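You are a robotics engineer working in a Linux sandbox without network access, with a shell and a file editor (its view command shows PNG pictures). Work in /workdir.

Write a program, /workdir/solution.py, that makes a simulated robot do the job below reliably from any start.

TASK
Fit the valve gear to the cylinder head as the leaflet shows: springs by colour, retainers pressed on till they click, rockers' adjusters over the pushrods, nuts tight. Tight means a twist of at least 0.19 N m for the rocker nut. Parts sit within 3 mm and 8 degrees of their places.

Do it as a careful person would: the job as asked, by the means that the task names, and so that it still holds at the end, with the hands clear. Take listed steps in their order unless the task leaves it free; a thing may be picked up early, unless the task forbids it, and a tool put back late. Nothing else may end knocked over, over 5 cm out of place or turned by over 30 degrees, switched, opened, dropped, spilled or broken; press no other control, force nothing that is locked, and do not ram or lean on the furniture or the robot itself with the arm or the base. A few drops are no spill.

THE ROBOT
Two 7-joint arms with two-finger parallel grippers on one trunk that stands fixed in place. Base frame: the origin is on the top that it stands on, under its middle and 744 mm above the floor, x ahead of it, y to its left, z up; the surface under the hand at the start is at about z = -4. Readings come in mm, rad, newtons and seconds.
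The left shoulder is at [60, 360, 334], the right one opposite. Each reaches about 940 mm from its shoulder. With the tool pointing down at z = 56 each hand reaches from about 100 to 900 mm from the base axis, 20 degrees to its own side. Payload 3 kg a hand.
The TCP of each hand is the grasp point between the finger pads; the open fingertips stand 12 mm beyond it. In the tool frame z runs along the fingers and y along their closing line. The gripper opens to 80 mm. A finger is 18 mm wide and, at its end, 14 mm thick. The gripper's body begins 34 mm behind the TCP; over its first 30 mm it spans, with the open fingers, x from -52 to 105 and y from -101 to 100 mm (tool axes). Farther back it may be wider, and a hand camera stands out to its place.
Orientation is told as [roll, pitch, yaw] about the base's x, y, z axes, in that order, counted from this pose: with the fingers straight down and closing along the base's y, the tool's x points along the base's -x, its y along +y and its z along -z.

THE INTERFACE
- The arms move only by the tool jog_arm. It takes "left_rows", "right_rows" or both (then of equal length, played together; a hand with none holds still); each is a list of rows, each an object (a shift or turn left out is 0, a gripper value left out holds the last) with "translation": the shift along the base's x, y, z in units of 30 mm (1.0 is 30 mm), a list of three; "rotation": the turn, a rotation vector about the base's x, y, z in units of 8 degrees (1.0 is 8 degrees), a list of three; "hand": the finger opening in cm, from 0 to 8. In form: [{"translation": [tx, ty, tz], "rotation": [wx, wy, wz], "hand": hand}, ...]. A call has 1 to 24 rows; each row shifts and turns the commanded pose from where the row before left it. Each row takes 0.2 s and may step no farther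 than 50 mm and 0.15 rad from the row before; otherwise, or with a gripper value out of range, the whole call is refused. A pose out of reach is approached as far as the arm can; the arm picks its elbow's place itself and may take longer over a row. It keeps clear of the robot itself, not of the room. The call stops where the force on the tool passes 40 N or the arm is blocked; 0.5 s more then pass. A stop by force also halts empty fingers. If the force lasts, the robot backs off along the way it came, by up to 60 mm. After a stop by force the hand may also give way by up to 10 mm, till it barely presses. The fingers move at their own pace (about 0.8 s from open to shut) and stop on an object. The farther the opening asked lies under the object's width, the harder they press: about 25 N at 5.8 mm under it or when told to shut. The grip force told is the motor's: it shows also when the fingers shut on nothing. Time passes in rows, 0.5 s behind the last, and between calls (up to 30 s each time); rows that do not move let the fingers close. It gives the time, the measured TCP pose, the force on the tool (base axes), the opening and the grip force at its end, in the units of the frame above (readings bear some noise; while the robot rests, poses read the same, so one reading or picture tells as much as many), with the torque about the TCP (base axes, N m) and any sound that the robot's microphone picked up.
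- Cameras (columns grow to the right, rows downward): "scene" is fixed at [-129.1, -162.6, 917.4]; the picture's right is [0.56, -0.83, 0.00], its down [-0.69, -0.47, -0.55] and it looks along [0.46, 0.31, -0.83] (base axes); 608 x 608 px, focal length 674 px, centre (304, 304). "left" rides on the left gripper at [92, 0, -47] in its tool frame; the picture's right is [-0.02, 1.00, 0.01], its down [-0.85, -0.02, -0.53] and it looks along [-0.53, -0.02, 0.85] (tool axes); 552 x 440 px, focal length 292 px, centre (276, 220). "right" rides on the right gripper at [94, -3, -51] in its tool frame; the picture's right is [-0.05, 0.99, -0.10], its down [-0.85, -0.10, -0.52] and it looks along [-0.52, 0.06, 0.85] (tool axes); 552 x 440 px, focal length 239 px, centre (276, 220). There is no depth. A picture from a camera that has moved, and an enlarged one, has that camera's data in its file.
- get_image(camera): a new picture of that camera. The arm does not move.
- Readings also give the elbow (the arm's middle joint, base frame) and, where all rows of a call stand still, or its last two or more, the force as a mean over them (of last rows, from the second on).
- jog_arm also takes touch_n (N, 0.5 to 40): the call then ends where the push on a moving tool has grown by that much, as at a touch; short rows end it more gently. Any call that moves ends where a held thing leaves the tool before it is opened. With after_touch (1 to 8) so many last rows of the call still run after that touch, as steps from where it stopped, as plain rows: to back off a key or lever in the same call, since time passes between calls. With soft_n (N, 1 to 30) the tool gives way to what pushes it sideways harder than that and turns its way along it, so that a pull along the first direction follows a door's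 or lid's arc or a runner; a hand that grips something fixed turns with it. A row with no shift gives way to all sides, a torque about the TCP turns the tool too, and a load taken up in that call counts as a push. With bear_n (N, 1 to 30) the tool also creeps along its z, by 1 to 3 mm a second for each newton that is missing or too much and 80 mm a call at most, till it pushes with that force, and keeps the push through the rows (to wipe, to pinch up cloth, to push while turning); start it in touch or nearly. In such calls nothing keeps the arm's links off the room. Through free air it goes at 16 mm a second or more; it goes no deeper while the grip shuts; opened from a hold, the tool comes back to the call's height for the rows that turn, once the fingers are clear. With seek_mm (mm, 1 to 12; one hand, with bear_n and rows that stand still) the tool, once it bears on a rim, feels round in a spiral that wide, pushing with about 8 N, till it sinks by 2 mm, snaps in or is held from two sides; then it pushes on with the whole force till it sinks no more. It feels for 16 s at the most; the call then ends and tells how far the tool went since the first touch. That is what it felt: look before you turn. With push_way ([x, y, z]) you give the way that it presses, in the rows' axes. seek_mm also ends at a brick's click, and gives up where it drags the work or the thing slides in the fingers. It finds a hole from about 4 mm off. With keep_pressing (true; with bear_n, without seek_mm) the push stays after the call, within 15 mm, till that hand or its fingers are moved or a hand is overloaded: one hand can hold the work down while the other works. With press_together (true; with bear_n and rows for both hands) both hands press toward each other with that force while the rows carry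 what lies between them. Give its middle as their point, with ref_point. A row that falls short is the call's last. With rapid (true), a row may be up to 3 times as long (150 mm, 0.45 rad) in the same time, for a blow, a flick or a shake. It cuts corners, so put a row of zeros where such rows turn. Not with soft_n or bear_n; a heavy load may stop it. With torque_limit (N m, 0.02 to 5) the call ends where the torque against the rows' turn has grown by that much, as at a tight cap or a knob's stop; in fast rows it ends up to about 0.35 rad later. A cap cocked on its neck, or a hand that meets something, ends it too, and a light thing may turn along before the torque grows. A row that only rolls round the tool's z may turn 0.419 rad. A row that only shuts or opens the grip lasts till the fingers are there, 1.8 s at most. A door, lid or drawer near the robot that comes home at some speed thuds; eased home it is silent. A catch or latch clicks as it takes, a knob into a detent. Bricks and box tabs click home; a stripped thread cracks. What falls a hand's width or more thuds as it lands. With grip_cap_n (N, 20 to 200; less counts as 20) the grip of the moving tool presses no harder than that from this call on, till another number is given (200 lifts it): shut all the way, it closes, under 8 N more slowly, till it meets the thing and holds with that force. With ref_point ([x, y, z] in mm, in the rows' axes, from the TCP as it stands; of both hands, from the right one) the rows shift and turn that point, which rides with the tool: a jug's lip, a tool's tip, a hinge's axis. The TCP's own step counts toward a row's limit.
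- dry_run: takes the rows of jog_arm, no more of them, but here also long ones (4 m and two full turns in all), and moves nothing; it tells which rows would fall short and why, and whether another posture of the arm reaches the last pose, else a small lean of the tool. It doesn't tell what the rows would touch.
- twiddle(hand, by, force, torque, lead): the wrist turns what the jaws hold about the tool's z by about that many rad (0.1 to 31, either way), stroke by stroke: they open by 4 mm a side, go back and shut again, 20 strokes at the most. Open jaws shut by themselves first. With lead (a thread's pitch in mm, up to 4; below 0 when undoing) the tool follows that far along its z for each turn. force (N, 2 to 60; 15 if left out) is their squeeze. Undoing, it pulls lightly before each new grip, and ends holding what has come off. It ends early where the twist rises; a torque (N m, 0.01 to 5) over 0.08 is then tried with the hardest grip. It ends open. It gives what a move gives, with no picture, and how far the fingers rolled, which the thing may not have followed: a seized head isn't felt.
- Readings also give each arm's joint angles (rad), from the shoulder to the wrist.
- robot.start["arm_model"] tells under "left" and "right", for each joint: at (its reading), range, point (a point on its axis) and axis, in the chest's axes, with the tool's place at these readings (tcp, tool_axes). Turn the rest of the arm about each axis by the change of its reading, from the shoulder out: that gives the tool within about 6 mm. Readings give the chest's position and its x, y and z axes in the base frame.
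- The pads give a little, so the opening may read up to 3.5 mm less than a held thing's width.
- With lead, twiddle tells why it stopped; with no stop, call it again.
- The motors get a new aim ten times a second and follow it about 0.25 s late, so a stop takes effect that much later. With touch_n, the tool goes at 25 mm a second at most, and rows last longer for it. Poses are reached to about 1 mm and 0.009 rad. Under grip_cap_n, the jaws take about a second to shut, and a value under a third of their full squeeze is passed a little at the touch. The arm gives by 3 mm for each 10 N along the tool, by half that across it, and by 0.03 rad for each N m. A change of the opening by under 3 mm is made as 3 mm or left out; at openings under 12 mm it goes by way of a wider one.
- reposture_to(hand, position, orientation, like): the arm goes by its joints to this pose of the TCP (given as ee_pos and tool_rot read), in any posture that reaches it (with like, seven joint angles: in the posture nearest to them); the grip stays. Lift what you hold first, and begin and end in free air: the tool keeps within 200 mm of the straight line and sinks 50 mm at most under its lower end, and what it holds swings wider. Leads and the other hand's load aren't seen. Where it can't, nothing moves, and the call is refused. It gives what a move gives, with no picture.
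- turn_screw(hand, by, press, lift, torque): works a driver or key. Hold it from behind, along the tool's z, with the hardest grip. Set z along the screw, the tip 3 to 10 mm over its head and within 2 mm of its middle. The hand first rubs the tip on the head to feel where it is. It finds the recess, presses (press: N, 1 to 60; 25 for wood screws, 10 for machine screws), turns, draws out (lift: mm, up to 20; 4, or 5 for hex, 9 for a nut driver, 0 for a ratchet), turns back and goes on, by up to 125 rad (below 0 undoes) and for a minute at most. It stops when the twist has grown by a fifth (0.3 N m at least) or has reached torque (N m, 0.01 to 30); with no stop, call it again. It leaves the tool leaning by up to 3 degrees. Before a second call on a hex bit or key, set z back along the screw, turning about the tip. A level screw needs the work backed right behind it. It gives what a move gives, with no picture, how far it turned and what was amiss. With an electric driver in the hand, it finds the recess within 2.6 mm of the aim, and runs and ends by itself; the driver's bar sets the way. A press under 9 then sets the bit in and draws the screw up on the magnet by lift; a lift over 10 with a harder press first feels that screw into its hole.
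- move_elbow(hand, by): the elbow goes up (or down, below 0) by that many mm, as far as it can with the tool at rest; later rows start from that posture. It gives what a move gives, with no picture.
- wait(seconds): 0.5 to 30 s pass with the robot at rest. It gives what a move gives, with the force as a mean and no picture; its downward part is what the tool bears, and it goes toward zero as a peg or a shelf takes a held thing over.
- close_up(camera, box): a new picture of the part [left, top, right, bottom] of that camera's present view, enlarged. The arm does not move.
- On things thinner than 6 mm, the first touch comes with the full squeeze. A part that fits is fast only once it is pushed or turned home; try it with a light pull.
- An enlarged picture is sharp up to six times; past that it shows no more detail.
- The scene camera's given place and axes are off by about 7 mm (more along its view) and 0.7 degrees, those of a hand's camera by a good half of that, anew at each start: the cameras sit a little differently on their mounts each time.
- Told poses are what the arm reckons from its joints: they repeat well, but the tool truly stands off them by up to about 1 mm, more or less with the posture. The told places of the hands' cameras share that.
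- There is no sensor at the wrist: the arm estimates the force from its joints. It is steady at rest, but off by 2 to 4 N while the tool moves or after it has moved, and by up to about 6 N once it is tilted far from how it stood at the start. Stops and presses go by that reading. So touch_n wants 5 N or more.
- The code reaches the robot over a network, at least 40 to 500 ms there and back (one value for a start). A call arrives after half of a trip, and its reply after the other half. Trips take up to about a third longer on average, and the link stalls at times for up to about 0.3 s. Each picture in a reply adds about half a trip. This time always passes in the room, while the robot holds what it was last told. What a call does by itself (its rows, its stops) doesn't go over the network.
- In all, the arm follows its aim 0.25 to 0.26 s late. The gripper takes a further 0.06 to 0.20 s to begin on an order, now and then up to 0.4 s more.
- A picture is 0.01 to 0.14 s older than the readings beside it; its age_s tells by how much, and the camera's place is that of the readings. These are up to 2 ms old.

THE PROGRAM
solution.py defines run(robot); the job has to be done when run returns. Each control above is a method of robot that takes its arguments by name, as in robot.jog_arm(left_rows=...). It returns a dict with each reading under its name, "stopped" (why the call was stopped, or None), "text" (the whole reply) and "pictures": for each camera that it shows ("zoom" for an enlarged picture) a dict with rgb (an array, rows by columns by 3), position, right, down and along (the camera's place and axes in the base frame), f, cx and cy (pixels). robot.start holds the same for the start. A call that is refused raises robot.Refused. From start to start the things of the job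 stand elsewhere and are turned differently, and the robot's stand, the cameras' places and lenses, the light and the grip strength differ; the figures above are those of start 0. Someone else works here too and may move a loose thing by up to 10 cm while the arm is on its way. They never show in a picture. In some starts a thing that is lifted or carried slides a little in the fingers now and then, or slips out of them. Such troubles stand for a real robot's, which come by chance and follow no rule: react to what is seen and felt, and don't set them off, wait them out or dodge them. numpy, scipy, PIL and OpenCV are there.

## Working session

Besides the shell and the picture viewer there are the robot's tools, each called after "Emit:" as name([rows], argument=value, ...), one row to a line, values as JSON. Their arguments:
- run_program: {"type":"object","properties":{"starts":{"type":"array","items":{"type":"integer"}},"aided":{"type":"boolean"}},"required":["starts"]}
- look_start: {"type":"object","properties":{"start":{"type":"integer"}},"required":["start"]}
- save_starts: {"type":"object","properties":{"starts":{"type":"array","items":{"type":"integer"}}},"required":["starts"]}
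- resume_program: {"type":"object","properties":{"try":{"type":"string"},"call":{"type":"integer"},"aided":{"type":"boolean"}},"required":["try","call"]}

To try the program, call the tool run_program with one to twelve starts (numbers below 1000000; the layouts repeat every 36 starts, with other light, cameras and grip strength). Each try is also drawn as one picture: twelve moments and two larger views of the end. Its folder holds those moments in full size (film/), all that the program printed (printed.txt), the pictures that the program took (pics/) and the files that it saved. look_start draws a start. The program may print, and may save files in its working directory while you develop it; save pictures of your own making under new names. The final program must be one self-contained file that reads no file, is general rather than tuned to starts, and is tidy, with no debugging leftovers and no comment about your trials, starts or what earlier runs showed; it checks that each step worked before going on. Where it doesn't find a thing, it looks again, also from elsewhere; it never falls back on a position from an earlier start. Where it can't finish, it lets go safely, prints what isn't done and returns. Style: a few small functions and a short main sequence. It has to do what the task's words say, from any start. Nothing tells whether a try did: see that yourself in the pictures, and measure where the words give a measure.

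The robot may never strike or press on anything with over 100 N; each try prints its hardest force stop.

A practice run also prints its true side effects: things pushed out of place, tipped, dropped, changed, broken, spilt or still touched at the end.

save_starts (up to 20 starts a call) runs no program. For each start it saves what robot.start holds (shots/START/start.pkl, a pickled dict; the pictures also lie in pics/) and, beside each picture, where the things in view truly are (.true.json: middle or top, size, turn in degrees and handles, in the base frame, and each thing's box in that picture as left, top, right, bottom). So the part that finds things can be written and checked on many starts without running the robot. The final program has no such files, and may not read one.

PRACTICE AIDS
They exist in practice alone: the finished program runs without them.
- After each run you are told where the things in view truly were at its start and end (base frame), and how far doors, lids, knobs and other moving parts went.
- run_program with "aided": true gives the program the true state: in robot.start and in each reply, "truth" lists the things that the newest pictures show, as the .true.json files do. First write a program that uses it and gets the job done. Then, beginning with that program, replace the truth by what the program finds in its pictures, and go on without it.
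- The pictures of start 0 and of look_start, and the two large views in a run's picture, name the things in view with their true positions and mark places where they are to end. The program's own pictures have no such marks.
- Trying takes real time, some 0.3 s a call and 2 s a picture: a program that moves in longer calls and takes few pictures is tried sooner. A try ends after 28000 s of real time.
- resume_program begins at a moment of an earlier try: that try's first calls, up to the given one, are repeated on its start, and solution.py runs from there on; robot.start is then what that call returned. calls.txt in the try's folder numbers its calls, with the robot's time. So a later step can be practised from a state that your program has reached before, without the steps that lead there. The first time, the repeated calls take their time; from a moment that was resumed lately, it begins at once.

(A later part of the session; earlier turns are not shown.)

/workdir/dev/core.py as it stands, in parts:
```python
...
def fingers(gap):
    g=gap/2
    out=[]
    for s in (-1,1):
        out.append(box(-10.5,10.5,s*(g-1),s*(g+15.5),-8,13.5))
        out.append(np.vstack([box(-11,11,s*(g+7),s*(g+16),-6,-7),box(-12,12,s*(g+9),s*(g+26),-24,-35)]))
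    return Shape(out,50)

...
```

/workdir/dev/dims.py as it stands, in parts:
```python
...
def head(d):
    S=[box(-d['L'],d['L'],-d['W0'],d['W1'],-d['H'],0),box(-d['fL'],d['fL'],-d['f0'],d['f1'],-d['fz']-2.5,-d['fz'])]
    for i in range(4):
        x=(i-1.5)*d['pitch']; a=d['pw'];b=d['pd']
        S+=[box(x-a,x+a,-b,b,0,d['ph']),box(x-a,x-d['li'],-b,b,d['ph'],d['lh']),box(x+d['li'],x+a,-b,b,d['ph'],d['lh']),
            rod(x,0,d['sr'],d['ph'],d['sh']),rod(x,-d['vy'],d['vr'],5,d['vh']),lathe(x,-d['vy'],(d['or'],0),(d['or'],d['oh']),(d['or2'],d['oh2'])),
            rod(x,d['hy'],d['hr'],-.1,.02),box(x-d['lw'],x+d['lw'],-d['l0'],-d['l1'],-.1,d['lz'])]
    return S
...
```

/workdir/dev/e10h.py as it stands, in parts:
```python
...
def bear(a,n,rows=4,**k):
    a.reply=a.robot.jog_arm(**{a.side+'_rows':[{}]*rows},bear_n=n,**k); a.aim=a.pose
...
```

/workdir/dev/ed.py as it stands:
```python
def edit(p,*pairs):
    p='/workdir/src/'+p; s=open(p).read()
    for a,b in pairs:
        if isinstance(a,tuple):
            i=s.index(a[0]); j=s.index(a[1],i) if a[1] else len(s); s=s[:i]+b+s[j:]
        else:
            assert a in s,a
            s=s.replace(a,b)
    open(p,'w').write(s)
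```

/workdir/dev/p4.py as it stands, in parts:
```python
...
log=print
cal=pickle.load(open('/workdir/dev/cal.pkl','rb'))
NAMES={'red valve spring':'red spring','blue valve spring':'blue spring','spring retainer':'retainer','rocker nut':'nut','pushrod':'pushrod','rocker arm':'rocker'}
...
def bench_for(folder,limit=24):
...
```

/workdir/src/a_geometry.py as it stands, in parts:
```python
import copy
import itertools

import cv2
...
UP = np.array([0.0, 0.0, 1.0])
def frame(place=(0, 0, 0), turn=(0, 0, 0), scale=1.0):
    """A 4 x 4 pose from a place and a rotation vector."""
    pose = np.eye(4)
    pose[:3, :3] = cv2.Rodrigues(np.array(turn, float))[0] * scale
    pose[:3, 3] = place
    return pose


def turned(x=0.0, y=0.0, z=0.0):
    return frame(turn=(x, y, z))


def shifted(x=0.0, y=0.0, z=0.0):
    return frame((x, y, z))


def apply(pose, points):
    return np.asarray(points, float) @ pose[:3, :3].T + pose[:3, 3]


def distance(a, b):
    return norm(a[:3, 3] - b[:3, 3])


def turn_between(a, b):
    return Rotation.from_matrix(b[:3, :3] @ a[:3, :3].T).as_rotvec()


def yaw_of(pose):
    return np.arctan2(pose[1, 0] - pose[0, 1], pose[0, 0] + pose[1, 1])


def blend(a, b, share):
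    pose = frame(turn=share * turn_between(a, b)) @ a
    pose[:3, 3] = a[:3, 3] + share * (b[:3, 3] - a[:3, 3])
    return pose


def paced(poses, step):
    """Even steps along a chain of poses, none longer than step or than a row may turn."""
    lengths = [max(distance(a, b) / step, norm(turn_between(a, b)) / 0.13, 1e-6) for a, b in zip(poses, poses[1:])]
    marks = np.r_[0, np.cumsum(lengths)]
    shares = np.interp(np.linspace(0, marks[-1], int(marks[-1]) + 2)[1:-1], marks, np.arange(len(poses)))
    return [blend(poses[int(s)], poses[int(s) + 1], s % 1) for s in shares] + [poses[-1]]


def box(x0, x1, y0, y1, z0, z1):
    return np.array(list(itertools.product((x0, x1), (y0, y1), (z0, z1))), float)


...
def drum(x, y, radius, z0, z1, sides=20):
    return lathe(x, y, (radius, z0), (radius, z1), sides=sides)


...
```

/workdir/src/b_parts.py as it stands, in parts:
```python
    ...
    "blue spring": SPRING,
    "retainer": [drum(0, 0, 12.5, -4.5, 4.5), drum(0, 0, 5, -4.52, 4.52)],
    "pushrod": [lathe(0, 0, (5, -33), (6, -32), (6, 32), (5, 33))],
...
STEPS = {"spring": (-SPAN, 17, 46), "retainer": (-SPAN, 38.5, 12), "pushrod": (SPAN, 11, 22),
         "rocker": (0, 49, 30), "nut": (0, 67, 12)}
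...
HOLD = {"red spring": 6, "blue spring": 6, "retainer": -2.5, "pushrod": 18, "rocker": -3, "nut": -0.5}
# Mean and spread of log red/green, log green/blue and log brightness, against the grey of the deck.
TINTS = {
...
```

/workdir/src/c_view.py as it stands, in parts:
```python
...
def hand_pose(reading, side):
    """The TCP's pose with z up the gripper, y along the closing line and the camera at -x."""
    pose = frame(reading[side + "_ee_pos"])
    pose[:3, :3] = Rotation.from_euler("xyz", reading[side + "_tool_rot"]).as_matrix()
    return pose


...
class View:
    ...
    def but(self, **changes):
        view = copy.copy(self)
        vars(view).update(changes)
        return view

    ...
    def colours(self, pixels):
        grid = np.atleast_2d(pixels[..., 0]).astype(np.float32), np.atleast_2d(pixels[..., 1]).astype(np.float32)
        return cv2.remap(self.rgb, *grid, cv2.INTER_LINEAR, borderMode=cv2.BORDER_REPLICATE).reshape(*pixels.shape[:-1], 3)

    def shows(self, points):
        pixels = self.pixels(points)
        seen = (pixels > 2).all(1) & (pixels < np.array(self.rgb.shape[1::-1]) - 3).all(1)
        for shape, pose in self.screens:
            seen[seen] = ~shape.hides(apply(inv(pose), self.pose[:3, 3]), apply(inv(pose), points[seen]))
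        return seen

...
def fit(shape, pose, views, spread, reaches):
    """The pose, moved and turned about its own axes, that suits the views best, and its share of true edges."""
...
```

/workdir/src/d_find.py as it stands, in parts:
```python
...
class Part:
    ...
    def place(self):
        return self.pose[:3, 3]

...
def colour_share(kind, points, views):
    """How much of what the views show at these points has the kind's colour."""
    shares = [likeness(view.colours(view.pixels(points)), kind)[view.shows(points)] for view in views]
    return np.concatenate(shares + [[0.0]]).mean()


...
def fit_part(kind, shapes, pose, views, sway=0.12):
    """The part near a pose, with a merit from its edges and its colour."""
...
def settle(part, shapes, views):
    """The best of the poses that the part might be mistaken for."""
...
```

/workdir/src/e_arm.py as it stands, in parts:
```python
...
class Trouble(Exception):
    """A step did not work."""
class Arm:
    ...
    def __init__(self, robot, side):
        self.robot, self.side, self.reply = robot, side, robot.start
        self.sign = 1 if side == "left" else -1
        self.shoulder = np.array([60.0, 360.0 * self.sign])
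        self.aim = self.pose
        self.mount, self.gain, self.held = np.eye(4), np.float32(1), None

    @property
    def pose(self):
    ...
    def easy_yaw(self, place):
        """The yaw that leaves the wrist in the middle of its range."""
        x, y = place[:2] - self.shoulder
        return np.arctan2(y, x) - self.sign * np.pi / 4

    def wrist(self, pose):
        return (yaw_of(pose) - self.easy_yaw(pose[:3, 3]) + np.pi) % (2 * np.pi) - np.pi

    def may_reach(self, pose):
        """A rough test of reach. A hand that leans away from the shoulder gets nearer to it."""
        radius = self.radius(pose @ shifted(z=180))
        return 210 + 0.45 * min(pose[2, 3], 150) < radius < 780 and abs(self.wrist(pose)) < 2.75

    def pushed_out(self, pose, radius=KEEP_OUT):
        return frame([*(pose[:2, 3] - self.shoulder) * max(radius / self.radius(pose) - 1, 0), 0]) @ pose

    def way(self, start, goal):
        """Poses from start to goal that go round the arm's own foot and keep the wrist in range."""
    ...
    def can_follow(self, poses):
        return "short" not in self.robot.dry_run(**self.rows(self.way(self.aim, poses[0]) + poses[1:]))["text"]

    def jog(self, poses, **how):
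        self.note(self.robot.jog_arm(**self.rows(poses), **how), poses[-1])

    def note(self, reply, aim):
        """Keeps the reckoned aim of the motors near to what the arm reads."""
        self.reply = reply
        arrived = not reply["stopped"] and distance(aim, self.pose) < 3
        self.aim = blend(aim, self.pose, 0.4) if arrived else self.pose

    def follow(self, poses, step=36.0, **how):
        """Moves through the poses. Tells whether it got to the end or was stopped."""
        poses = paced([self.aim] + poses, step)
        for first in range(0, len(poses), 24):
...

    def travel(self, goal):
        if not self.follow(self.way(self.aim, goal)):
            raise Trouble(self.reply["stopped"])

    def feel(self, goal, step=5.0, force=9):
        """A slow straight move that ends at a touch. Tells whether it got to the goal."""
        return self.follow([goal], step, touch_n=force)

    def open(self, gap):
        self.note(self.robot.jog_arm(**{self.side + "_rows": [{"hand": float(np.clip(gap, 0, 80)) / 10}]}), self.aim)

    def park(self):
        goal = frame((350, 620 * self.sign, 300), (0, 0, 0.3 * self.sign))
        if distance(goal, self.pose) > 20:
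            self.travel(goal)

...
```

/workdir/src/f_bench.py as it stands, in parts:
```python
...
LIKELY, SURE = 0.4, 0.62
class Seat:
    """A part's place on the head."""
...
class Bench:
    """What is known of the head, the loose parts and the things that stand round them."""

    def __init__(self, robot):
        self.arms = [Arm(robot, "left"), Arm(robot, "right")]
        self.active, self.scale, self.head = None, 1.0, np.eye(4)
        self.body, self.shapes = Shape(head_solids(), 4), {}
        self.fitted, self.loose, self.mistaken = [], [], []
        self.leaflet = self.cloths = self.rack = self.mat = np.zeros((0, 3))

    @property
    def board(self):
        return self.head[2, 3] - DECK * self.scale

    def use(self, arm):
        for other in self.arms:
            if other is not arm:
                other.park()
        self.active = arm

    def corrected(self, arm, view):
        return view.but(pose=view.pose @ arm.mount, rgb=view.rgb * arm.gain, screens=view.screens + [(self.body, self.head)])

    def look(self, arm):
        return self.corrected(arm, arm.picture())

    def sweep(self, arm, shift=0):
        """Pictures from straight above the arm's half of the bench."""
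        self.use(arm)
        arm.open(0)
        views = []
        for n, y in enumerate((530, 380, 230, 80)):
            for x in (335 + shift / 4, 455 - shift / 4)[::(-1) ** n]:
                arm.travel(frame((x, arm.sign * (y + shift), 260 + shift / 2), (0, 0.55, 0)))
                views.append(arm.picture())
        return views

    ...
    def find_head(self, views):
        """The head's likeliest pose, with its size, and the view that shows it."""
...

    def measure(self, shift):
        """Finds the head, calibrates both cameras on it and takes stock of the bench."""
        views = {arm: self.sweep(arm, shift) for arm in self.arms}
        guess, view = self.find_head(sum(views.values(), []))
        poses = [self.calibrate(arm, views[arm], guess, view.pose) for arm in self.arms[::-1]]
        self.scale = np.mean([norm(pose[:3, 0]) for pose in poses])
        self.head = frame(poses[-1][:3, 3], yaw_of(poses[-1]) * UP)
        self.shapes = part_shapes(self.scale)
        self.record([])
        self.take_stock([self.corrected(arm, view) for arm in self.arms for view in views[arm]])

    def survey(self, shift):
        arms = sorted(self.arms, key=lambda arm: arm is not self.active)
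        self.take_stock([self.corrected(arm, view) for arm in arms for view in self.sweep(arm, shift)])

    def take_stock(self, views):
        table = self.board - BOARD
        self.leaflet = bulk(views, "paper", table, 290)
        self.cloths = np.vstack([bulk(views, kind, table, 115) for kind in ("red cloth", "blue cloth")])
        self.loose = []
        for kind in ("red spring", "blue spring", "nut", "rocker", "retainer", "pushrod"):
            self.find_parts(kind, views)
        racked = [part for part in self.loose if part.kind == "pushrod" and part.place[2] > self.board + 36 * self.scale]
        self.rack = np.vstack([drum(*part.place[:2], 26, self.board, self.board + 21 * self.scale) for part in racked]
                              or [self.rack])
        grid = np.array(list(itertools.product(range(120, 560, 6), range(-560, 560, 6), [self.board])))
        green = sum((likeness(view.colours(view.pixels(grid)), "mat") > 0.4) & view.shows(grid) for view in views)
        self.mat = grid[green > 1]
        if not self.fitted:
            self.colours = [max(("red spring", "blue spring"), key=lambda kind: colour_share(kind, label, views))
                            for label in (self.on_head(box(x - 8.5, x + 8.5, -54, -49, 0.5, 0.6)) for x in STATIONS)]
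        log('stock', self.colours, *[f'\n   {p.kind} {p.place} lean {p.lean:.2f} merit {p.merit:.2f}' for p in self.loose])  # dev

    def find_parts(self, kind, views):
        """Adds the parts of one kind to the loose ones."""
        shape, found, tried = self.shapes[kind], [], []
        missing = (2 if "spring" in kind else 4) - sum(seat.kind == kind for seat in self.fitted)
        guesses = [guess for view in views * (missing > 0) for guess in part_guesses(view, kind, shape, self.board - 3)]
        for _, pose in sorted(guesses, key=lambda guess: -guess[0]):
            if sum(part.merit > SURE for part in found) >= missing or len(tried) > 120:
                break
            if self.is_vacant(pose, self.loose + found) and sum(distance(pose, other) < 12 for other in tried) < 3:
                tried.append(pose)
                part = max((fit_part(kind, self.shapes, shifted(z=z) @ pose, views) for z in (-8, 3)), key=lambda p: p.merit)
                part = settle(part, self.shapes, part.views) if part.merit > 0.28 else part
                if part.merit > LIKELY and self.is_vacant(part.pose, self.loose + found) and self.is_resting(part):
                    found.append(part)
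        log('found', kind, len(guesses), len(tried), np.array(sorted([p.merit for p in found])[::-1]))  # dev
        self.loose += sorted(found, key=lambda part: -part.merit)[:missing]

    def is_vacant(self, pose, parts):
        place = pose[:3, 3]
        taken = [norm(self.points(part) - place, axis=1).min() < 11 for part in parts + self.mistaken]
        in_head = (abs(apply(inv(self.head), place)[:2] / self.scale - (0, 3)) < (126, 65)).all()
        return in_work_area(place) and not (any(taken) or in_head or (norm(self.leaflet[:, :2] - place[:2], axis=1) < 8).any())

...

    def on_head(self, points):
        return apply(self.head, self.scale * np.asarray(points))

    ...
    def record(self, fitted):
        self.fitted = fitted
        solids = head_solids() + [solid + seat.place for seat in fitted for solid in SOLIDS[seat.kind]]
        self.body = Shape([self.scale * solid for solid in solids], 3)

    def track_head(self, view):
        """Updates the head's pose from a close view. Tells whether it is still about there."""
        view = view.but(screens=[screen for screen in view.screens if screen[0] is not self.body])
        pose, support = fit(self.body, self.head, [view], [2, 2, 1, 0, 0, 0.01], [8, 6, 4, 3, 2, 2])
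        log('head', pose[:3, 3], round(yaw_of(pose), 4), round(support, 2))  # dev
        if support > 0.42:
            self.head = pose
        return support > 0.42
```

```bash
cd /workdir && cp -r src /workdir/dev/src_bak1 && cat > /tmp/e.py <<'E'
import sys; sys.path.insert(0,'/workdir/dev')
from ed import edit
edit('a_geometry.py',('import copy\nimport itertools\n','''"""Fits the valve gear to the cylinder head: springs, retainers, pushrods, rockers and nuts.

Models of the head and the parts are fitted to the edges in the hand cameras' pictures. A part that
lies badly, or that the other arm has to fit, is first stood up on a free spot of the mat.
"""
import copy
import heapq
import itertools
'''),
('def distance(a, b):','''def unit(vector):
    return vector / norm(vector)


def distance(a, b):'''))
edit('b_parts.py',('# Mean and spread of log','''# The lean from which a part that is let go still comes to stand.
RIGHTING = {"red spring": 0.42, "blue spring": 0.42, "retainer": 0.8, "pushrod": 0.06, "rocker": 0.65, "nut": 0.45}
# Mean and spread of log'''))
edit('e_arm.py',
('np.float32(1), None\n','np.float32(1), None\n        self.clicked, self.failures = False, []\n'),
(('    def may_reach','    def pushed_out'),'''    def strain(self, pose):
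        """A cost that grows toward the ends of the reach and near poses that have failed."""
        radius = self.radius(pose @ shifted(z=180))
        spare = np.array([radius - 210 - 0.45 * min(pose[2, 3], 150), 780 - radius, 60 * (2.75 - abs(self.wrist(pose)))])
        failures = sum(distance(pose, other) < 15 and norm(turn_between(pose, other)) < 0.45 for other in self.failures)
        return (30 / spare).sum() + 4 * failures if spare.min() > 0 else np.inf

'''),
('''        self.aim = blend(aim, self.pose, 0.4) if arrived else self.pose
''','''        self.aim = blend(aim, self.pose, 0.4) if arrived else self.pose
        self.clicked |= any(sound in reply.get("heard", "") for sound in ("snap", "click"))
        if self.gap < 4:
            self.held = None
'''),
(('    def travel','    def feel'),'''    def go(self, *poses, step=36.0, **how):
        if not self.follow(list(poses), step, **how):
            raise Trouble(self.reply["stopped"])

    def travel(self, goal, *beyond):
        self.go(*self.way(self.aim, goal), *beyond)

'''),
('    def open(self','''    def bear(self, force, poses, lift, **how):
        """Presses along the tool through the poses, then eases off. Gives the twist that it ended with."""
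        self.jog(poses, bear_n=force, **how)
        twist = self.reply[self.side + "_torque"][2]
        self.jog([shifted(z=lift) @ self.aim])
        self.aim = self.pose
        return twist - self.reply[self.side + "_torque"][2]

    def twiddle(self, by, lead):
        """Turns a nut between the fingers. Tells whether it has run home."""
        reply = self.robot.twiddle(hand=self.side, by=float(by), lead=float(lead), torque=0.12)
        self.note(reply, hand_pose(reply, self.side))
        return "twist" in (reply["stopped"] or "")

    def open(self'''),
('''        self.note(self.robot.jog_arm(**{self.side + "_rows": [{"hand"''','''        self.held = None
        self.note(self.robot.jog_arm(**{self.side + "_rows": [{"hand"'''))
edit('f_bench.py',
('''        self.fitted, self.loose, self.mistaken = [], [], []
''','''        self.fitted, self.loose, self.mistaken, self.colours = [], [], [], []
        self.counted, self.shifts = 0, itertools.cycle((0, 50, -40))
'''),
('''    def use(self, arm):''','''    @property
    def lane(self):
        """The height at which a hand and its load pass over everything."""
        return self.head[2, 3] + 122 * self.scale + 28

    def use(self, arm):'''),
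('def sweep(self, arm, shift=0):','def sweep(self, arm, shift):'),
('def measure(self, shift):','def measure(self):'),
('''        views = {arm: self.sweep''','''        shift = next(self.shifts)
        views = {arm: self.sweep'''),
(('    def survey','    def take_stock'),'''    def survey(self):
        """Looks over the whole bench again, from other places than the last time."""
        arms, shift = sorted(self.arms, key=lambda arm: arm is not self.active), next(self.shifts)
        views = [(arm, view) for arm in arms for view in self.sweep(arm, shift)]
        near = sorted((self.corrected(*pair) for pair in views), key=lambda view: distance(view.pose, self.head))[:4]
        if not self.track_head(*near):
            guess = self.find_head(near)[0]
            self.head = frame((*guess[:2, 3], self.head[2, 3]), yaw_of(guess) * UP)
            self.track_head(*near)
        self.take_stock([self.corrected(*pair) for pair in views])

'''),
('''        racked = [part''','''        self.counted = len(self.loose + self.fitted)
        racked = [part'''),
('sum(seat.kind == kind for seat in self.fitted)','sum(known.kind == kind for known in self.fitted + self.loose)'),
('''        self.rack = np.vstack([drum(*part.place[:2], 26, self.board, self.board + 21 * self.scale) for part in racked]
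                              or [self.rack])''','''        self.rack = np.vstack([self.rack] + [drum(*rod.place[:2], 26, self.board, self.board + 21 * self.scale) for rod in racked])'''),
(('    def track_head',"        log('head'"),'''    def track_head(self, *views):
        """Updates the head's pose. Tells whether it is still about there."""
        views = [view.but(screens=[screen for screen in view.screens if screen[0] is not self.body]) for view in views]
        pose, support = fit(self.body, self.head, views, [2, 2, 1, 0, 0, 0.01], [8, 6, 4, 3, 2, 2])
'''),
('''    def on_head(self''','''    def obstacles(self, target=None):
        """Points on all that a hand must keep clear of, when it goes for the target."""
        clouds = [self.leaflet, self.rack, apply(self.head, self.body.points)]
        clouds += [self.points(part) for part in self.loose if part is not target]
        if target and self.points(target)[:, 2].min() < self.board - 5:
            clouds.append(self.mat - 1.5 * UP)
        points = np.vstack(clouds)
        return points[np.unique((points / 3).round(), axis=0, return_index=True)[1]]

    def on_head(self'''))
E
python3 /tmp/e.py
cat > src/g_plan.py <<'E'
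# ---------------------------------------------------------------- planning

PITCHES = (-0.3, -0.15, 0, 0.3, 0.55, 0.7, 0.85, 0.95)
REGRIP = 10


class Grip:
    """A hand's pose at a part, and the part in the hand's frame as the shut fingers will hold it."""

    def __init__(self, part, hand, attitude, cost):
        self.part, self.hand, self.cost = part, hand, cost + 1.5 * np.arccos(min(hand[2, 2], 1))
        self.held = Part(part.kind, inv(hand) @ frame(part.place) @ attitude)

    def width(self, shape):
        x, y, z = apply(inv(self.hand) @ self.part.pose, shape.points).T
        return 2 * abs(y[(abs(x) < 9) & (z > -11)]).max(initial=0)


def ranked(options, surcharge):
    """The feasible ones of the (cost, ...) options, the cheapest first. The surcharge is reckoned only on need."""
    heap = [(cost, n, False, option) for n, (cost, *option) in enumerate(options)]
    heapq.heapify(heap)
    while heap and heap[0][0] < np.inf:
        cost, n, complete, option = heapq.heappop(heap)
        if complete:
            log('ranked', round(cost, 1))  # dev
            yield option
        else:
            heapq.heappush(heap, (cost + surcharge(*option), n, True, option))


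def level_hand(closing):
    """The most upright hand that closes along this line."""
    pose, x = np.eye(4), unit(np.cross(closing, UP))
    pose[:3, :3] = np.c_[x, closing, np.cross(x, closing)]
    return pose


def squared(part, closing):
    """The part's attitude once pads that close along this line have turned it to face them."""
    pose = frame(-part.place) @ part.pose
    if part.kind != "rocker":
        pose = pose @ turned(z=np.arctan2(-closing @ pose[:3, 0], closing @ pose[:3, 1]))
    face = max((sign * axis for axis in pose[:3, :3].T for sign in (1, -1)), key=closing.dot)
    return frame(turn=np.cross(face, closing) / np.sinc(np.arccos(min(face @ closing, 1)) / np.pi)) @ pose


def off_floor(hand, floor):
    return shifted(z=max(floor + 1.7 - apply(hand, box(-9, 9, -28, 28, -12, 0))[:, 2].min(), 0)) @ hand


def side_grips(bench, part):
    """Grips across the part's axis."""
    axis, floor = part.pose[:3, 1 if part.kind == "rocker" else 2], bench.points(part)[:, 2].min()
    if abs(axis[2]) > 0.98:
        lines = [turned(z=a)[:3, 1] for a in np.arange(24) * np.pi / 12]
    else:
        lines = [sign * unit(np.cross(axis, UP)) for sign in (1, -1)]
    for closing in lines:
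        level, attitude = level_hand(closing), squared(part, closing)
        x, _, z = attitude[:3, 2] @ level[:3, :3]
        for pitch in {*PITCHES, np.clip(np.arctan(x / (z + 1e-9)), PITCHES[0], PITCHES[-1]).round(2)}:
            hand = level @ turned(y=pitch)
            if part.kind not in ("rocker", "nut") and attitude[:3, 2] @ hand[:3, 2] < 0:
                attitude = attitude @ turned(y=np.pi)
            pad = attitude[:3, 2] @ hand[:3, :3] * (1, 0, 1) * (HOLD[part.kind] * bench.scale + 6)
            yield Grip(part, off_floor(frame(part.place) @ hand @ frame(pad + 6 * UP), floor), attitude, 0)


def shoulder_grips(bench, part):
    """Grips along a rocker, on the strips of its boss that the arms leave free."""
    own = apply(part.pose, bench.shapes["rocker"].points)
    face = apply(part.pose, bench.scale * np.mgrid[-9.75:10:0.5, 0:1, -8.5:9].reshape(3, -1).T)
    for sign, pitch, aside in itertools.product((1, -1), PITCHES, range(-18, 19)):
        hand = frame(part.place) @ level_hand(sign * part.pose[:3, 1]) @ turned(y=pitch) @ shifted(x=aside)
        x, y, z = apply(inv(hand), own).T
        depth = z[(abs(x) < 9.3) & (abs(y) > 13 * bench.scale) & (abs(y) < 30)].max(initial=-6)
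        hand = off_floor(hand @ shifted(z=11.6 + depth), own[:, 2].min())
        x, _, z = apply(inv(hand), face).T
        overlap = np.mean((abs(x) < 9) & (z > -12))
        if overlap > 0.07:
            yield Grip(part, hand, frame(-part.place) @ part.pose, 0.6 / overlap)


def grips(bench, part):
    return [*side_grips(bench, part), *(shoulder_grips(bench, part) if part.kind == "rocker" else ())]


def is_ready(held):
    """Whether a part lies in the hand the way it can be fitted."""
    return held.lean < 0.2 and (held.kind != "rocker" or abs(held.pose[1, 0]) > 0.9)


def resting_pitch(held):
    """The pitch of the hand that brings the held part nearest to upright."""
    return np.clip(np.arctan2(-held.pose[0, 2], held.pose[2, 2]), -0.65, 1.28 if held.kind == "pushrod" else PITCHES[-1])


def lean_cost(kind, pose):
    """What it costs to let a part go in this attitude: each quarter turn left over takes another grip."""
    lean = Part(kind, pose).lean
    return 5 * lean + 2 * REGRIP * np.ceil((lean - RIGHTING[kind]) / (np.pi / 2))


def route(bench, arm, goal, rise=30):
    """The poses by which a hand comes to a goal: in the lane, high above the goal and just above it."""
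    hover = arm.pushed_out(shifted(z=bench.lane - goal[2, 3]) @ goal, 290)
    lane = arm.pushed_out(frame((min(hover[0, 3], 380), hover[1, 3], bench.lane), yaw_of(goal) * UP))
    return [lane, hover, shifted(z=min(rise, bench.lane - goal[2, 3])) @ goal]


def gripper_boxes(gap):
    """The low and high corners of boxes round the gripper's half at +y: finger, body, plug, camera and wrist."""
    g = gap / 2
    return np.array([[(-9, g, -12), (9, g + 14, 35)], [(-10, g + 4, 6), (10, g + 20, 35)],
                     [(-11, g + 4, 15), (11, g + 26, 35)], [(-21, -101, 34), (21, 101, 110)],
                     [(21, -17, 43), (52, 17, 110)], [(-112, -22, 30), (-21, 22, 110)], [(-60, -60, 110), (60, 60, 290)]])


def hand_distances(hand, gap, points):
    local = apply(inv(hand), points)
    local[:, 1] = abs(local[:, 1])
    local = local[(abs(local - (-30, 0, 130)) < (115, 130, 175)).all(1)]
    return np.min([norm(local - np.clip(local, low, high), axis=1) for low, high in gripper_boxes(gap)], axis=0)


def clearance(bench, arm, hand, gap, points):
    """How far the hand and the arm's wrist joint stay from the points, and all but the fingers from the board."""
    inward = unit(np.r_[arm.shoulder - hand[:2, 3], 0])
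    joint = apply(hand @ turned(z=-yaw_of(hand)), 207 * UP + 88 * inward)
    lowest = apply(hand, np.vstack([box(*corners.T.ravel()) for corners in gripper_boxes(gap)[3:]]))[:, 2].min()
    return min(hand_distances(hand, gap, points).min(initial=30), norm(points - joint, axis=1).min() - 62,
               lowest - bench.board, joint[2] - 65 - bench.board)


def crowding(bench, arm, goal, gap, points):
    """A cost that grows as the hand, on its way to the goal, comes near other things."""
    room = clearance(bench, arm, goal, gap, points)
    if room > 1:
        lane, hover, near = route(bench, arm, goal)
        passed = [blend(near, hover, share) for share in (0.2, 0.45, 0.7, 1)] + [blend(hover, lane, 0.5), lane]
        room = min(room, *(clearance(bench, arm, pose, gap, points) for pose in passed))
    if room <= 1:
        return np.inf
    return 15 / room + np.sqrt((hand_distances(goal, gap, bench.cloths) < 3).sum())


def first_in_reach(bench, choices):
    """The first of the (arm, goal, ...) choices that its arm can follow."""
    for arm, goal, *rest in itertools.islice(choices, 40):
        bench.use(arm)
        if arm.can_follow(route(bench, arm, goal) + [goal]):
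            return arm, goal, *rest
        arm.failures.append(goal)
    raise Trouble("no free way was found")


def free_stroke(bench, arm, hand):
    """How far the hand can turn clockwise from this pose."""
    def is_free(angle):
        return hand_distances(hand @ turned(z=-angle), 36, bench.leaflet).min(initial=30) > 8

    return max(itertools.takewhile(is_free, np.arange(0, arm.wrist(hand) + 2.4, 0.2)), default=0)


def fitting_hands(bench, arm, seat, held):
    """The (cost, arm, pose) options for a hand that has the held part in its seat."""
    for angle in [0] if seat.step == "rocker" else np.arange(24) * np.pi / 12:
        hand = bench.seated(seat).pose @ turned(z=angle) @ inv(held.pose)
        if seat.step == "nut":
            cost = 12 / (free_stroke(bench, arm, hand) + 0.01)
        else:
            cost = 1 + hand[:3, 0] @ bench.head[:3, :3] @ seat.place / 100 + hand[:3, 0] @ bench.head[:3, 1] * seat.place[1] / 60
        yield max(cost, 0) + arm.strain(hand), arm, hand


def fitting_cost(bench, arm, seat, held=None):
    """How hard it is for the arm to reach the seat, with a rocker held thus or else with the best of grips."""
    seated = bench.seated(seat).pose
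    if held and held.kind == "rocker":
        return arm.strain(seated @ inv(held.pose))
    above = seated @ shifted(z=HOLD[seat.kind] * bench.scale + 12)
    return min(arm.strain(above @ turned(z=angle)) for angle in (np.pi / 2, -np.pi / 2))


def pick_options(bench, seat, parts):
    handover = min(fitting_cost(bench, arm, seat) for arm in bench.arms)
    for part in parts:
        for grip, arm in itertools.product(grips(bench, part), bench.arms):
            cost = grip.cost + arm.strain(grip.hand) + (arm is not bench.active) + 10 * max(SURE - part.merit, 0)
            if cost < np.inf:
                direct = fitting_cost(bench, arm, seat, grip.held) if is_ready(grip.held) else np.inf
                indirect = handover + REGRIP + lean_cost(part.kind, turned(y=resting_pitch(grip.held)) @ grip.held.pose)
                cost += min(direct + 10 * grip.held.lean, indirect)
                width = grip.width(bench.shapes[part.kind])
                yield from ((cost + 9 / margin, arm, grip.hand, width + margin, grip) for margin in (6, 12))


def plan_pick(bench, seat):
    """The arm, its pose, the opening and the grip with which to take a part for this seat."""
    points = {part: bench.obstacles(part) for part in bench.loose if part.kind == seat.kind}
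    return first_in_reach(bench, ranked(pick_options(bench, seat, points),
                                        lambda arm, hand, gap, grip: crowding(bench, arm, hand, gap, points[grip.part])))


def plan_drop(bench, options):
    """The best pose among the (cost, arm, pose) options for a hand that brings a part."""
    points = bench.obstacles()
    return first_in_reach(bench, ranked(options, lambda arm, hand: crowding(bench, arm, hand, arm.gap + 8, points)))[1]


def free_spots(bench, arm, seat):
    """Roomy places on the mat, with their costs, that suit this arm and the one that is to fit the part."""
    fitter = min(bench.arms, key=lambda other: fitting_cost(bench, other, seat) + 2 * (other is not arm))
    spots = bench.mat[cKDTree(bench.mat).query_ball_point(bench.mat, 25, return_length=True) > 53]
    spots = spots[np.unique((spots / 25).round(), axis=0, return_index=True)[1]]
    room = cKDTree(np.vstack([bench.obstacles(), bench.cloths])[:, :2]).query(spots[:, :2])[0]
    room -= norm(bench.shapes[seat.kind].corners[:, :2], axis=1).max()
    costs = [120 / max(free, 0.01) + sum(a.strain(frame(spot, a.easy_yaw(spot) * UP)) for a in (arm, fitter))
             for free, spot in zip(room, spots)]
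    return [(costs[n], spots[n]) for n in np.argsort(costs)[:25] if room[n] > 5]


def resting_hands(bench, arm, seat):
    """The (cost, arm, pose) options for a hand that stands the held part on the mat."""
    spots = free_spots(bench, arm, seat)
    for pitch in {*PITCHES, resting_pitch(arm.held)}:
        pose = turned(y=pitch) @ arm.held.pose
        foot = apply(pose, bench.shapes[seat.kind].corners)[:, 2].min()
        hand = shifted(-pose[0, 3], 0, -foot) @ turned(y=pitch)
        hand, lean = off_floor(hand, -1), lean_cost(seat.kind, pose)
        for (cost, spot), angle in itertools.product(spots, np.arange(12) * np.pi / 6):
            goal = frame(spot, angle * UP) @ hand
            yield cost + lean + arm.strain(goal), arm, goal


E
cat > src/h_work.py <<'E'
# ---------------------------------------------------------------- the work

def withdraw(bench, arm, rise=50):
    """Takes the hand back up to the lane."""
    lane, hover, near = route(bench, arm, arm.aim, rise)
    if distance(arm.aim, lane) > 3 or norm(turn_between(arm.aim, lane)) > 0.05:
        arm.jog(paced([arm.aim, near], 10))
        arm.go(hover, lane)


def sighted(bench, part, *views):
    return fit_part(part.kind, bench.shapes, part.pose, views, sway=0.12 * (part.kind == "rocker" or part.lean > 0.1))


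def recheck(bench, part, view):
    """Makes sure from above that the part still lies as planned."""
    seen = sighted(bench, part, view)
    log('recheck', part.kind, part.place, seen.place, round(seen.lean, 2), round(seen.merit, 2))  # dev
    if seen.merit < 0.3 or norm((seen.place - part.place)[:2]) > 6:
        bench.loose.remove(part)
        bench.find_parts(part.kind, [view])
        if bench.is_vacant(part.pose, bench.loose):
            bench.mistaken.append(part)
        raise Trouble("the part was not where it had been seen")
    if part.kind == "rocker" or part.lean > 0.1:
        views = [view] + part.views
        seen = settle(sighted(bench, part, *views), bench.shapes, views)
        log('settled', seen.place, round(seen.lean, 2), round(seen.merit, 2))  # dev
        part.pose, part.views = seen.pose, seen.views


def adapted(bench, grip):
    """The grip, shifted to where its part has been seen last."""
    def change(other):
        return distance(grip.held.pose, other.held.pose) + 30 * norm(turn_between(grip.hand, other.hand))

    best = min(grips(bench, grip.part), key=lambda other: change(other) + 0.2 * other.cost)
    if change(best) > 9 or abs(best.held.lean - grip.held.lean) > 0.4:
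        raise Trouble("the part lies otherwise than planned")
    return best


def pick(bench, seat):
    """Takes a part for the seat."""
    if not any(part.kind == seat.kind for part in bench.loose):
        bench.mistaken = bench.mistaken[-1:] * (len(bench.loose + bench.fitted) < bench.counted)
        bench.survey()
    elif len(bench.loose + bench.fitted) < bench.counted:
        bench.survey()
    arm, goal, gap, grip = plan_pick(bench, seat)
    part = grip.part
    log('PICK', seat, arm.side, part.place, 'lean', round(part.lean, 2), 'hand z', goal[:3, 2], 'gap', round(gap), 'held', grip.held.place, round(grip.held.lean, 2))  # dev
    arm.failures.append(goal)
    arm.open(gap)
    arm.travel(*route(bench, arm, goal)[:2])
    above = bench.look(arm)
    recheck(bench, part, above)
    arm.go(shifted(z=32) @ adapted(bench, grip).hand, step=20, touch_n=12)
    seen = sighted(bench, part, above, bench.look(arm))
    log('near', seen.place, round(seen.lean, 2), round(seen.merit, 2))  # dev
    if seen.merit < 0.3:
        raise Trouble("the part was lost from sight")
    part.pose = seen.pose
    grip = adapted(bench, grip)
    arm.go(shifted(z=24) @ grip.hand, step=8)
    arm.feel(grip.hand, 4, 7)
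    if distance(arm.pose, grip.hand) > 3.5:
        raise Trouble("the fingers met something")
    arm.open(0)
    bench.loose.remove(part)
    if abs(arm.gap - gap + 11) > 13 or arm.gap < 6:
        arm.open(gap)
        raise Trouble("the grip missed")
    arm.failures.pop()
    arm.held = Part(part.kind, frame(apply(inv(arm.pose), grip.hand[:3, 3]) * (1, 0, 1)) @ grip.held.pose)
    withdraw(bench, arm, 32)
    sight_held(bench, arm)


def sight_held(bench, arm):
    """Updates how the part lies in the fingers. Gives the view, with the part among its screens."""
    if not arm.held:
        raise Trouble("the part slipped out of the fingers")
    view, shape, axes = bench.look(arm), bench.shapes[arm.held.kind], abs(arm.held.pose[:3, :3].T)
    spread = np.r_[axes @ (1.5, 0.2, 3), axes @ (0.005, 0.08, 0.005)]
    fits = [fit(shape, view.hand @ shifted(z=-slip) @ arm.held.pose, [view], spread, [10, 7, 5, 4, 3, 2]) for slip in (0, 4)]
    pose, support = max(fits, key=lambda f: f[1])
    if support > 0.2:
        arm.held.pose = inv(view.hand) @ pose
    log('held', (inv(view.hand) @ pose)[:3, 3], (inv(view.hand) @ pose)[:3, 2], np.array([f[1] for f in fits]))  # dev
    return view.but(screens=view.screens + [(shape, pose)])


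def set_down(bench, arm, seat):
    """Stands the held part on a free spot of the mat and looks at how it has come to rest."""
    goal = plan_drop(bench, resting_hands(bench, arm, seat))
    lane, hover, near = route(bench, arm, goal, 15)
    part = Part(seat.kind, goal @ arm.held.pose)
    log('SET DOWN', seat, part.place, round(part.lean, 2))  # dev
    arm.travel(lane, hover)
    spot = drum(*part.place[:2], 14, bench.board, bench.board)
    view = bench.look(arm)
    view = view.but(screens=view.screens + [(bench.shapes[seat.kind], view.hand @ inv(goal) @ part.pose)])
    log('spot', colour_share("mat", spot, [view]), view.shows(spot).mean())  # dev
    if view.shows(spot).mean() > 0.4 and colour_share("mat", spot, [view]) < 0.3:
        bench.mat = bench.mat[norm(bench.mat - spot.mean(0), axis=1) > 25]
        raise Trouble("the spot on the mat was not free")
    arm.failures.append(goal)
    arm.go(near, step=20, touch_n=12)
    arm.feel(shifted(z=-4) @ goal, 2, 5)
    arm.failures.pop()
    arm.open(arm.gap + 10)
    arm.go(arm.aim @ shifted(z=14), shifted(z=25) @ arm.aim @ shifted(z=22), step=5)
    views = [bench.look(arm)]
    arm.go(hover)
    views.append(bench.look(arm))
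    upright = frame(part.place) @ squared(part, UP)
    upright = shifted(z=bench.board - apply(upright, bench.shapes[seat.kind].corners)[:, 2].min()) @ upright
    part = settle(fit_part(seat.kind, bench.shapes, upright, views), bench.shapes, views)
    log('rests', part.place, round(part.lean, 2), round(part.merit, 2))  # dev
    if part.merit > 0.35:
        bench.loose.append(part)
    else:
        bench.find_parts(seat.kind, views[1:])
    arm.go(lane)


def aligned(bench, arm, seat):
    """The hand's pose that has the part in its seat, by one picture of both the part and the head."""
    if not bench.track_head(sight_held(bench, arm)):
        bench.counted = np.inf
        raise Trouble("the head was not where it had been seen")
    yaw = 0 if seat.step == "rocker" else yaw_of(inv(bench.head) @ arm.pose @ arm.held.pose)
    return bench.seated(seat).pose @ turned(z=yaw) @ inv(arm.held.pose)


def insert(bench, arm, seat):
    """Lowers the held part onto its seat; a nut goes as far as its thread."""
    goal = plan_drop(bench, fitting_hands(bench, arm, seat, arm.held))
    entry, slack = seat.entry * bench.scale, {"retainer": 3.5, "nut": 9 * bench.scale}.get(seat.step, 2)
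    log('INSERT', seat, arm.side, goal[:3, 3])  # dev
    arm.travel(*route(bench, arm, goal)[:2])
    goal, arm.clicked = aligned(bench, arm, seat), False
    arm.go(shifted(z=entry + 9) @ goal, step=20, touch_n=12)
    for _ in range(3):
        goal = aligned(bench, arm, seat)
        arm.go(shifted(z=entry + 4) @ goal, step=4)
        arm.feel(shifted(z=-2) @ goal, 3, 6)
        log('short', arm.pose[:3, 3] - goal[:3, 3])  # dev
        if arm.held and arm.pose[2, 3] - goal[2, 3] > slack:
            arm.bear(9, [arm.aim] * 4, 2, seek_mm=3)
            arm.feel(shifted(z=min(goal[2, 3] - arm.aim[2, 3], 0) - 2) @ arm.aim, 3, 6)
            log('sought', arm.pose[:3, 3] - goal[:3, 3])  # dev
        if not arm.held:
            return
        sight_held(bench, arm)
        miss = apply(arm.pose, arm.held.place) - bench.seated(seat).place
        log('miss', miss)  # dev
        if norm(miss[:2]) < 3 and miss[2] < slack:
            return
        arm.go(shifted(z=entry + 9) @ goal, step=6)
    arm.failures.append(goal)
    raise Trouble("the part would not go on")


def over_seat(bench, seat, height, yaw):
    """The upright hand with its fingertips this high above the seated part's middle."""
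    return frame(bench.seated(seat).place + (height + 12) * UP, yaw * UP)


def touch_top(bench, arm, seat, yaw):
    """Sets the fingertips on the seated part, either side of its hole."""
    top = bench.shapes[seat.kind].corners[:, 2].max()
    arm.go(over_seat(bench, seat, top + 9, yaw), step=8)
    if abs(arm.gap - 13) > 2:
        arm.open(13)
    arm.go(over_seat(bench, seat, top + 7, yaw))
    if arm.feel(over_seat(bench, seat, top - 5, yaw), 2.5, 6):
        raise Trouble("the part is not on its seat")
    log('top', arm.pose[:3, 3] - over_seat(bench, seat, top, yaw)[:3, 3])  # dev
    return arm.pose[2, 3] - over_seat(bench, seat, top, yaw)[2, 3]


def click_home(bench, arm, seat):
    touch_top(bench, arm, seat, yaw_of(arm.pose))
    for force in (22, 30, 30):
        arm.bear(force, [arm.aim] * 6, 0.4 * force)
        if arm.clicked:
            return
    arm.feel(shifted(z=-20) @ arm.aim, 1, 34)
    if not arm.clicked:
        raise Trouble("the retainer did not click")


def run_down(bench, arm, seat, yaw):
    """Spins the nut down its thread, stroke by stroke, till it stops."""
    start = over_seat(bench, seat, 1, yaw)
    stroke = max(free_stroke(bench, arm, start), 0.6)
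    for _ in range(int(48 / stroke)):
        if not arm.held:
            arm.travel(start)
        arm.held = None
        if arm.twiddle(stroke, 1.2 * bench.scale):
            return


def tighten(bench, arm, seat):
    """The pads slip on the nut's side before it is tight, so the fingertips finish it, pressed on its top."""
    yaw = yaw_of(arm.pose)
    for _ in range(4):
        run_down(bench, arm, seat, yaw)
        arm.go(shifted(z=20) @ arm.aim, step=8)
        arm.travel(over_seat(bench, seat, 21, yaw))
        twists = []
        while len(twists) < 8 and touch_top(bench, arm, seat, yaw) < 2.2:
            force = 25 if len(twists) < 3 else 29
            arm.jog([arm.aim] * 4, bear_n=force)
            twists.append(arm.bear(force, [arm.aim @ turned(z=-0.05 * n) for n in range(1, 8)], 20))
            log('twists', np.array(twists))  # dev
            if len(twists) > 1 and np.mean(twists[-2:]) > 0.235:
                return
        arm.go(over_seat(bench, seat, 21, yaw), step=8)
        arm.open(25 * bench.scale + 11)
    raise Trouble("the nut did not come tight")


def confirm(bench, arm, seat):
    """Checks in a picture that the part has stayed on its seat."""
    arm.go(shifted(z=bench.head[2, 3] + 76 * bench.scale + 30 - arm.aim[2, 3]) @ arm.aim, step=10)
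    seated = bench.seated(seat)
    shape = bench.shapes["rod top" if seat.step == "pushrod" else seat.kind]
    pose, support = fit(shape, seated.pose, [bench.look(arm)], [1, 1, 1, 0.03, 0.03, 0.02], [6, 4, 3, 2, 2])
    log('confirm', seat, pose[:3, 3] - seated.place, pose[:3, 2], round(support, 2))  # dev


def mount(bench, arm, seat):
    insert(bench, arm, seat)
    if seat.step == "nut":
        tighten(bench, arm, seat)
    else:
        arm.open(arm.gap + 8)
    if seat.step == "retainer":
        click_home(bench, arm, seat)
    confirm(bench, arm, seat)
    bench.record(bench.fitted + [seat])


def fill(bench, seat):
    """Brings a part to the seat, gripping it anew as often as it takes."""
    for _ in range(14):
        try:
            withdraw(bench, bench.active)
            if bench.active.held:
                set_down(bench, bench.active, seat)
            pick(bench, seat)
            arm = bench.active
            handover = REGRIP + min(fitting_cost(bench, other, seat) for other in bench.arms)
            if is_ready(arm.held) and fitting_cost(bench, arm, seat, arm.held) < handover:
                return mount(bench, arm, seat)
        except (Trouble, bench.active.robot.Refused) as trouble:
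            print(f"{seat}: {trouble}")
    raise Trouble(f"{seat} could not be fitted")


def prepare(bench):
    for arm in bench.arms:
        raised = shifted(z=max(330 - arm.aim[2, 3], 0)) @ arm.aim
        arm.go(raised, shifted(x=min(450 - raised[0, 3], 0)) @ raised)
    for _ in range(3):
        try:
            return bench.measure()
        except Trouble as trouble:
            print(trouble)
    raise Trouble("the bench could not be made out")


def stand_clear(bench):
    arm = bench.active
    if bench.shapes:
        withdraw(bench, arm)
    if arm.held:
        set_down(bench, arm, Seat(arm.held.kind, arm.held.kind.split()[-1], 0))
    arm.park()


def run(robot):
    bench = Bench(robot)
    try:
        prepare(bench)
        for step, station in itertools.product(STEPS, range(4)):
            fill(bench, Seat(bench.colours[station] if step == "spring" else step, step, station))
    except (Trouble, robot.Refused) as trouble:
        left = list(itertools.product(STEPS, range(1, 5)))[len(bench.fitted):]
        print(f"Stopped, as {trouble}. Not done:", ", ".join(f"{step} {n}" for step, n in left))
    try:
        stand_clear(bench)
    except (Trouble, robot.Refused) as trouble:
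        print(f"The hand could not be parked: {trouble}")
E
cat > dev/g1.py <<'E'
from p4 import *
log=lambda *a:None
Arm.can_follow=lambda s,p:True
Bench.use=lambda s,a:setattr(s,'active',a)
import heapq
def sim(b):
    for step,st in itertools.product(STEPS,range(4)):
        seat=Seat(b.colours[st] if step=='spring' else step,step,st)
        for it in range(5):
            t0=time.time(); C=[]; globals()['log']=sys.modules['p4'].log=lambda *a:C.append(a[1])
            try:
                arm,goal,gap,grip=plan_pick(b,seat); p=grip.part; b.loose.remove(p); arm.held=grip.held; arm.reply=dict(arm.reply,**{arm.side+'_finger_gap':gap-10})
                s=f'{seat} {arm.side[0]} {p.place.round()} lean {p.lean:.2f} tilt {np.arccos(min(1,goal[2,2])):.2f} gap {gap:.0f} held {grip.held.place.round(1)} {grip.held.lean:.2f}'
                hand=REGRIP+min(fitting_cost(b,o,seat) for o in b.arms)
                if is_ready(arm.held) and fitting_cost(b,arm,seat,arm.held)<hand:
                    g=plan_drop(b,fitting_hands(b,arm,seat,arm.held)); b.record(b.fitted+[seat])
                    if C[0]>7 or C[1]>8 or '-v' in sys.argv: print(s,'FIT yaw',round(yaw_of(inv(b.head)@g),2),np.array(C),round(time.time()-t0,1))
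                    break
                g=plan_drop(b,resting_hands(b,arm,seat)); q=Part(p.kind,g@arm.held.pose); up=frame(q.place)@squared(q,UP); up=shifted(z=b.board-apply(up,b.shapes[p.kind].corners)[:,2].min())@up
                b.loose.append(Part(p.kind,up,.7)); print(s,'REST',q.place.round(),round(q.lean,2),np.array(C),round(time.time()-t0,1))
            except Trouble as e: print(seat,'TROUBLE',e,C,[(p.place,p.lean) for p in b.loose if p.kind==seat.kind]); break
if __name__=='__main__':
  for f in sys.argv[1:]:
    if f=='-v': continue
    b,V,T=bench_for(f,0); d=pickle.load(open(f'runs/{f}/stock.pkl','rb')); vars(b).update(d); b.loose=[Part(*p) for p in d['loose']]; b.active=b.arms[0]
    print('==',f,b.head[:3,3],round(yaw_of(b.head),2),len(b.obstacles())); sim(b)
E
export OMP_NUM_THREADS=1 OPENBLAS_NUM_THREADS=1; python3 dev/g1.py -v 015_start2
```

```text
== 015_start2 [285.38 133.33  56.88] -1.58 13288
red spring 1 r [310. 308.  27.] lean 0.00 tilt 0.00 gap 37 held [  0.    0.  -18.1] 0.00 FIT yaw 1.57 [4.9 3.1] 0.4
blue spring 2 r [311. 361.  27.] lean 0.00 tilt 0.00 gap 36 held [  0.   -0.  -18.1] 0.00 FIT yaw 1.57 [4.2 3. ] 0.4
blue spring 3 l [313. 508.  27.] lean 0.00 tilt 0.00 gap 37 held [  0.    0.  -18.1] 0.00 FIT yaw 1.57 [6.1 3.1] 0.4
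red spring 4 l [306. 433.  27.] lean 0.00 tilt 0.00 gap 37 held [  0.    0.  -18.1] 0.00 FIT yaw 1.57 [3.7 3. ] 0.3
retainer 1 r [246. 317.  13.] lean 0.00 tilt 0.00 gap 38 held [ 0.   0.  -9.4] 0.00 FIT yaw 1.57 [5.2 3.5] 0.7
retainer 2 r [211. 392.  14.] lean 0.00 tilt 0.00 gap 37 held [-0.  -0.  -9.4] 0.00 FIT yaw 1.83 [4.3 3.5] 0.5
retainer 3 l [192. 529.  14.] lean 0.00 tilt 0.15 gap 38 held [ -0.7   0.  -10.3] 0.15 FIT yaw 1.57 [7.2 3.8] 0.3
retainer 4 l [180. 446.  14.] lean 0.00 tilt 0.70 gap 38 held [  4.8   0.  -11.7] 0.70 REST [ 342. -182.   14.] 0.0 [14.3  4.6] 1.5
retainer 4 l [ 342. -182.   14.] lean 0.00 tilt 0.00 gap 38 held [-0.   0.  -9.4] 0.00 FIT yaw 1.57 [2.5 3.5] 0.4
pushrod 1 l [404. 358.  48.] lean 0.00 tilt 0.00 gap 24 held [  0.    0.  -30.4] 0.00 FIT yaw -1.57 [3. 3.] 0.6
pushrod 2 l [364. 506.  49.] lean 0.00 tilt 0.00 gap 24 held [  0.    0.  -30.4] 0.00 FIT yaw -1.57 [3.2 2.7] 0.7
pushrod 3 l [391. 408.  49.] lean 0.00 tilt 0.00 gap 24 held [  0.    0.  -30.4] 0.00 FIT yaw -1.57 [3.2 2.5] 0.5
pushrod 4 l [378. 457.  49.] lean 0.00 tilt 0.00 gap 24 held [ -0.    0.  -30.4] 0.00 FIT yaw -1.57 [3.2 2.3] 0.4
rocker 1 l [ 198. -244.   19.] lean 0.04 tilt 0.15 gap 33 held [-0.4  0.  -8.9] 0.15 FIT yaw -1.57 [5.3 8.9] 0.9
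rocker 2 l [ 353. -102.   20.] lean 0.05 tilt 0.04 gap 27 held [-0.   0.  -8.9] 0.00 FIT yaw -1.57 [6.5 7.5] 1.0
rocker 3 l [382. -48.  18.] lean 0.02 tilt 0.00 gap 33 held [-0.  -0.  -8.9] 0.01 FIT yaw -1.57 [5.6 6.6] 0.7
rocker 4 l [154. -38.   8.] lean 1.53 tilt 0.15 gap 37 held [  1.    0.  -18.8] 1.38 REST [ 390. -158.   23.] 0.53 [20.8  6.5] 1.9
rocker 4 l [ 390. -158.   19.] lean 0.00 tilt 0.00 gap 32 held [ 0.   0.  -8.9] 0.00 FIT yaw -1.57 [2.5 6.4] 0.4
nut 1 r [290. -69.  20.] lean 0.00 tilt 0.00 gap 38 held [  0.    0.  -11.5] 0.00 FIT yaw -1.31 [3.3 5.3] 0.7
nut 2 r [211. -93.  20.] lean 0.00 tilt 0.00 gap 38 held [  0.    0.  -11.5] 0.00 FIT yaw -1.05 [2.8 5.3] 0.7
nut 3 r [ 205. -160.   20.] lean 0.00 tilt 0.00 gap 38 held [  0.    0.  -11.5] 0.00 FIT yaw -0.79 [3.8 5.3] 0.7
nut 4 r [ 288. -270.   12.] lean 1.54 tilt 0.15 gap 38 held [ 5.4  0.  -7. ] 1.39 REST [ 366. -134.   22.] 0.44 [27.5  9.4] 1.4
nut 4 r [ 366. -134.   19.] lean 0.00 tilt 0.00 gap 38 held [ -0.    0.  -11.5] 0.00 FIT yaw -0.79 [2.3 5.3] 0.6
```

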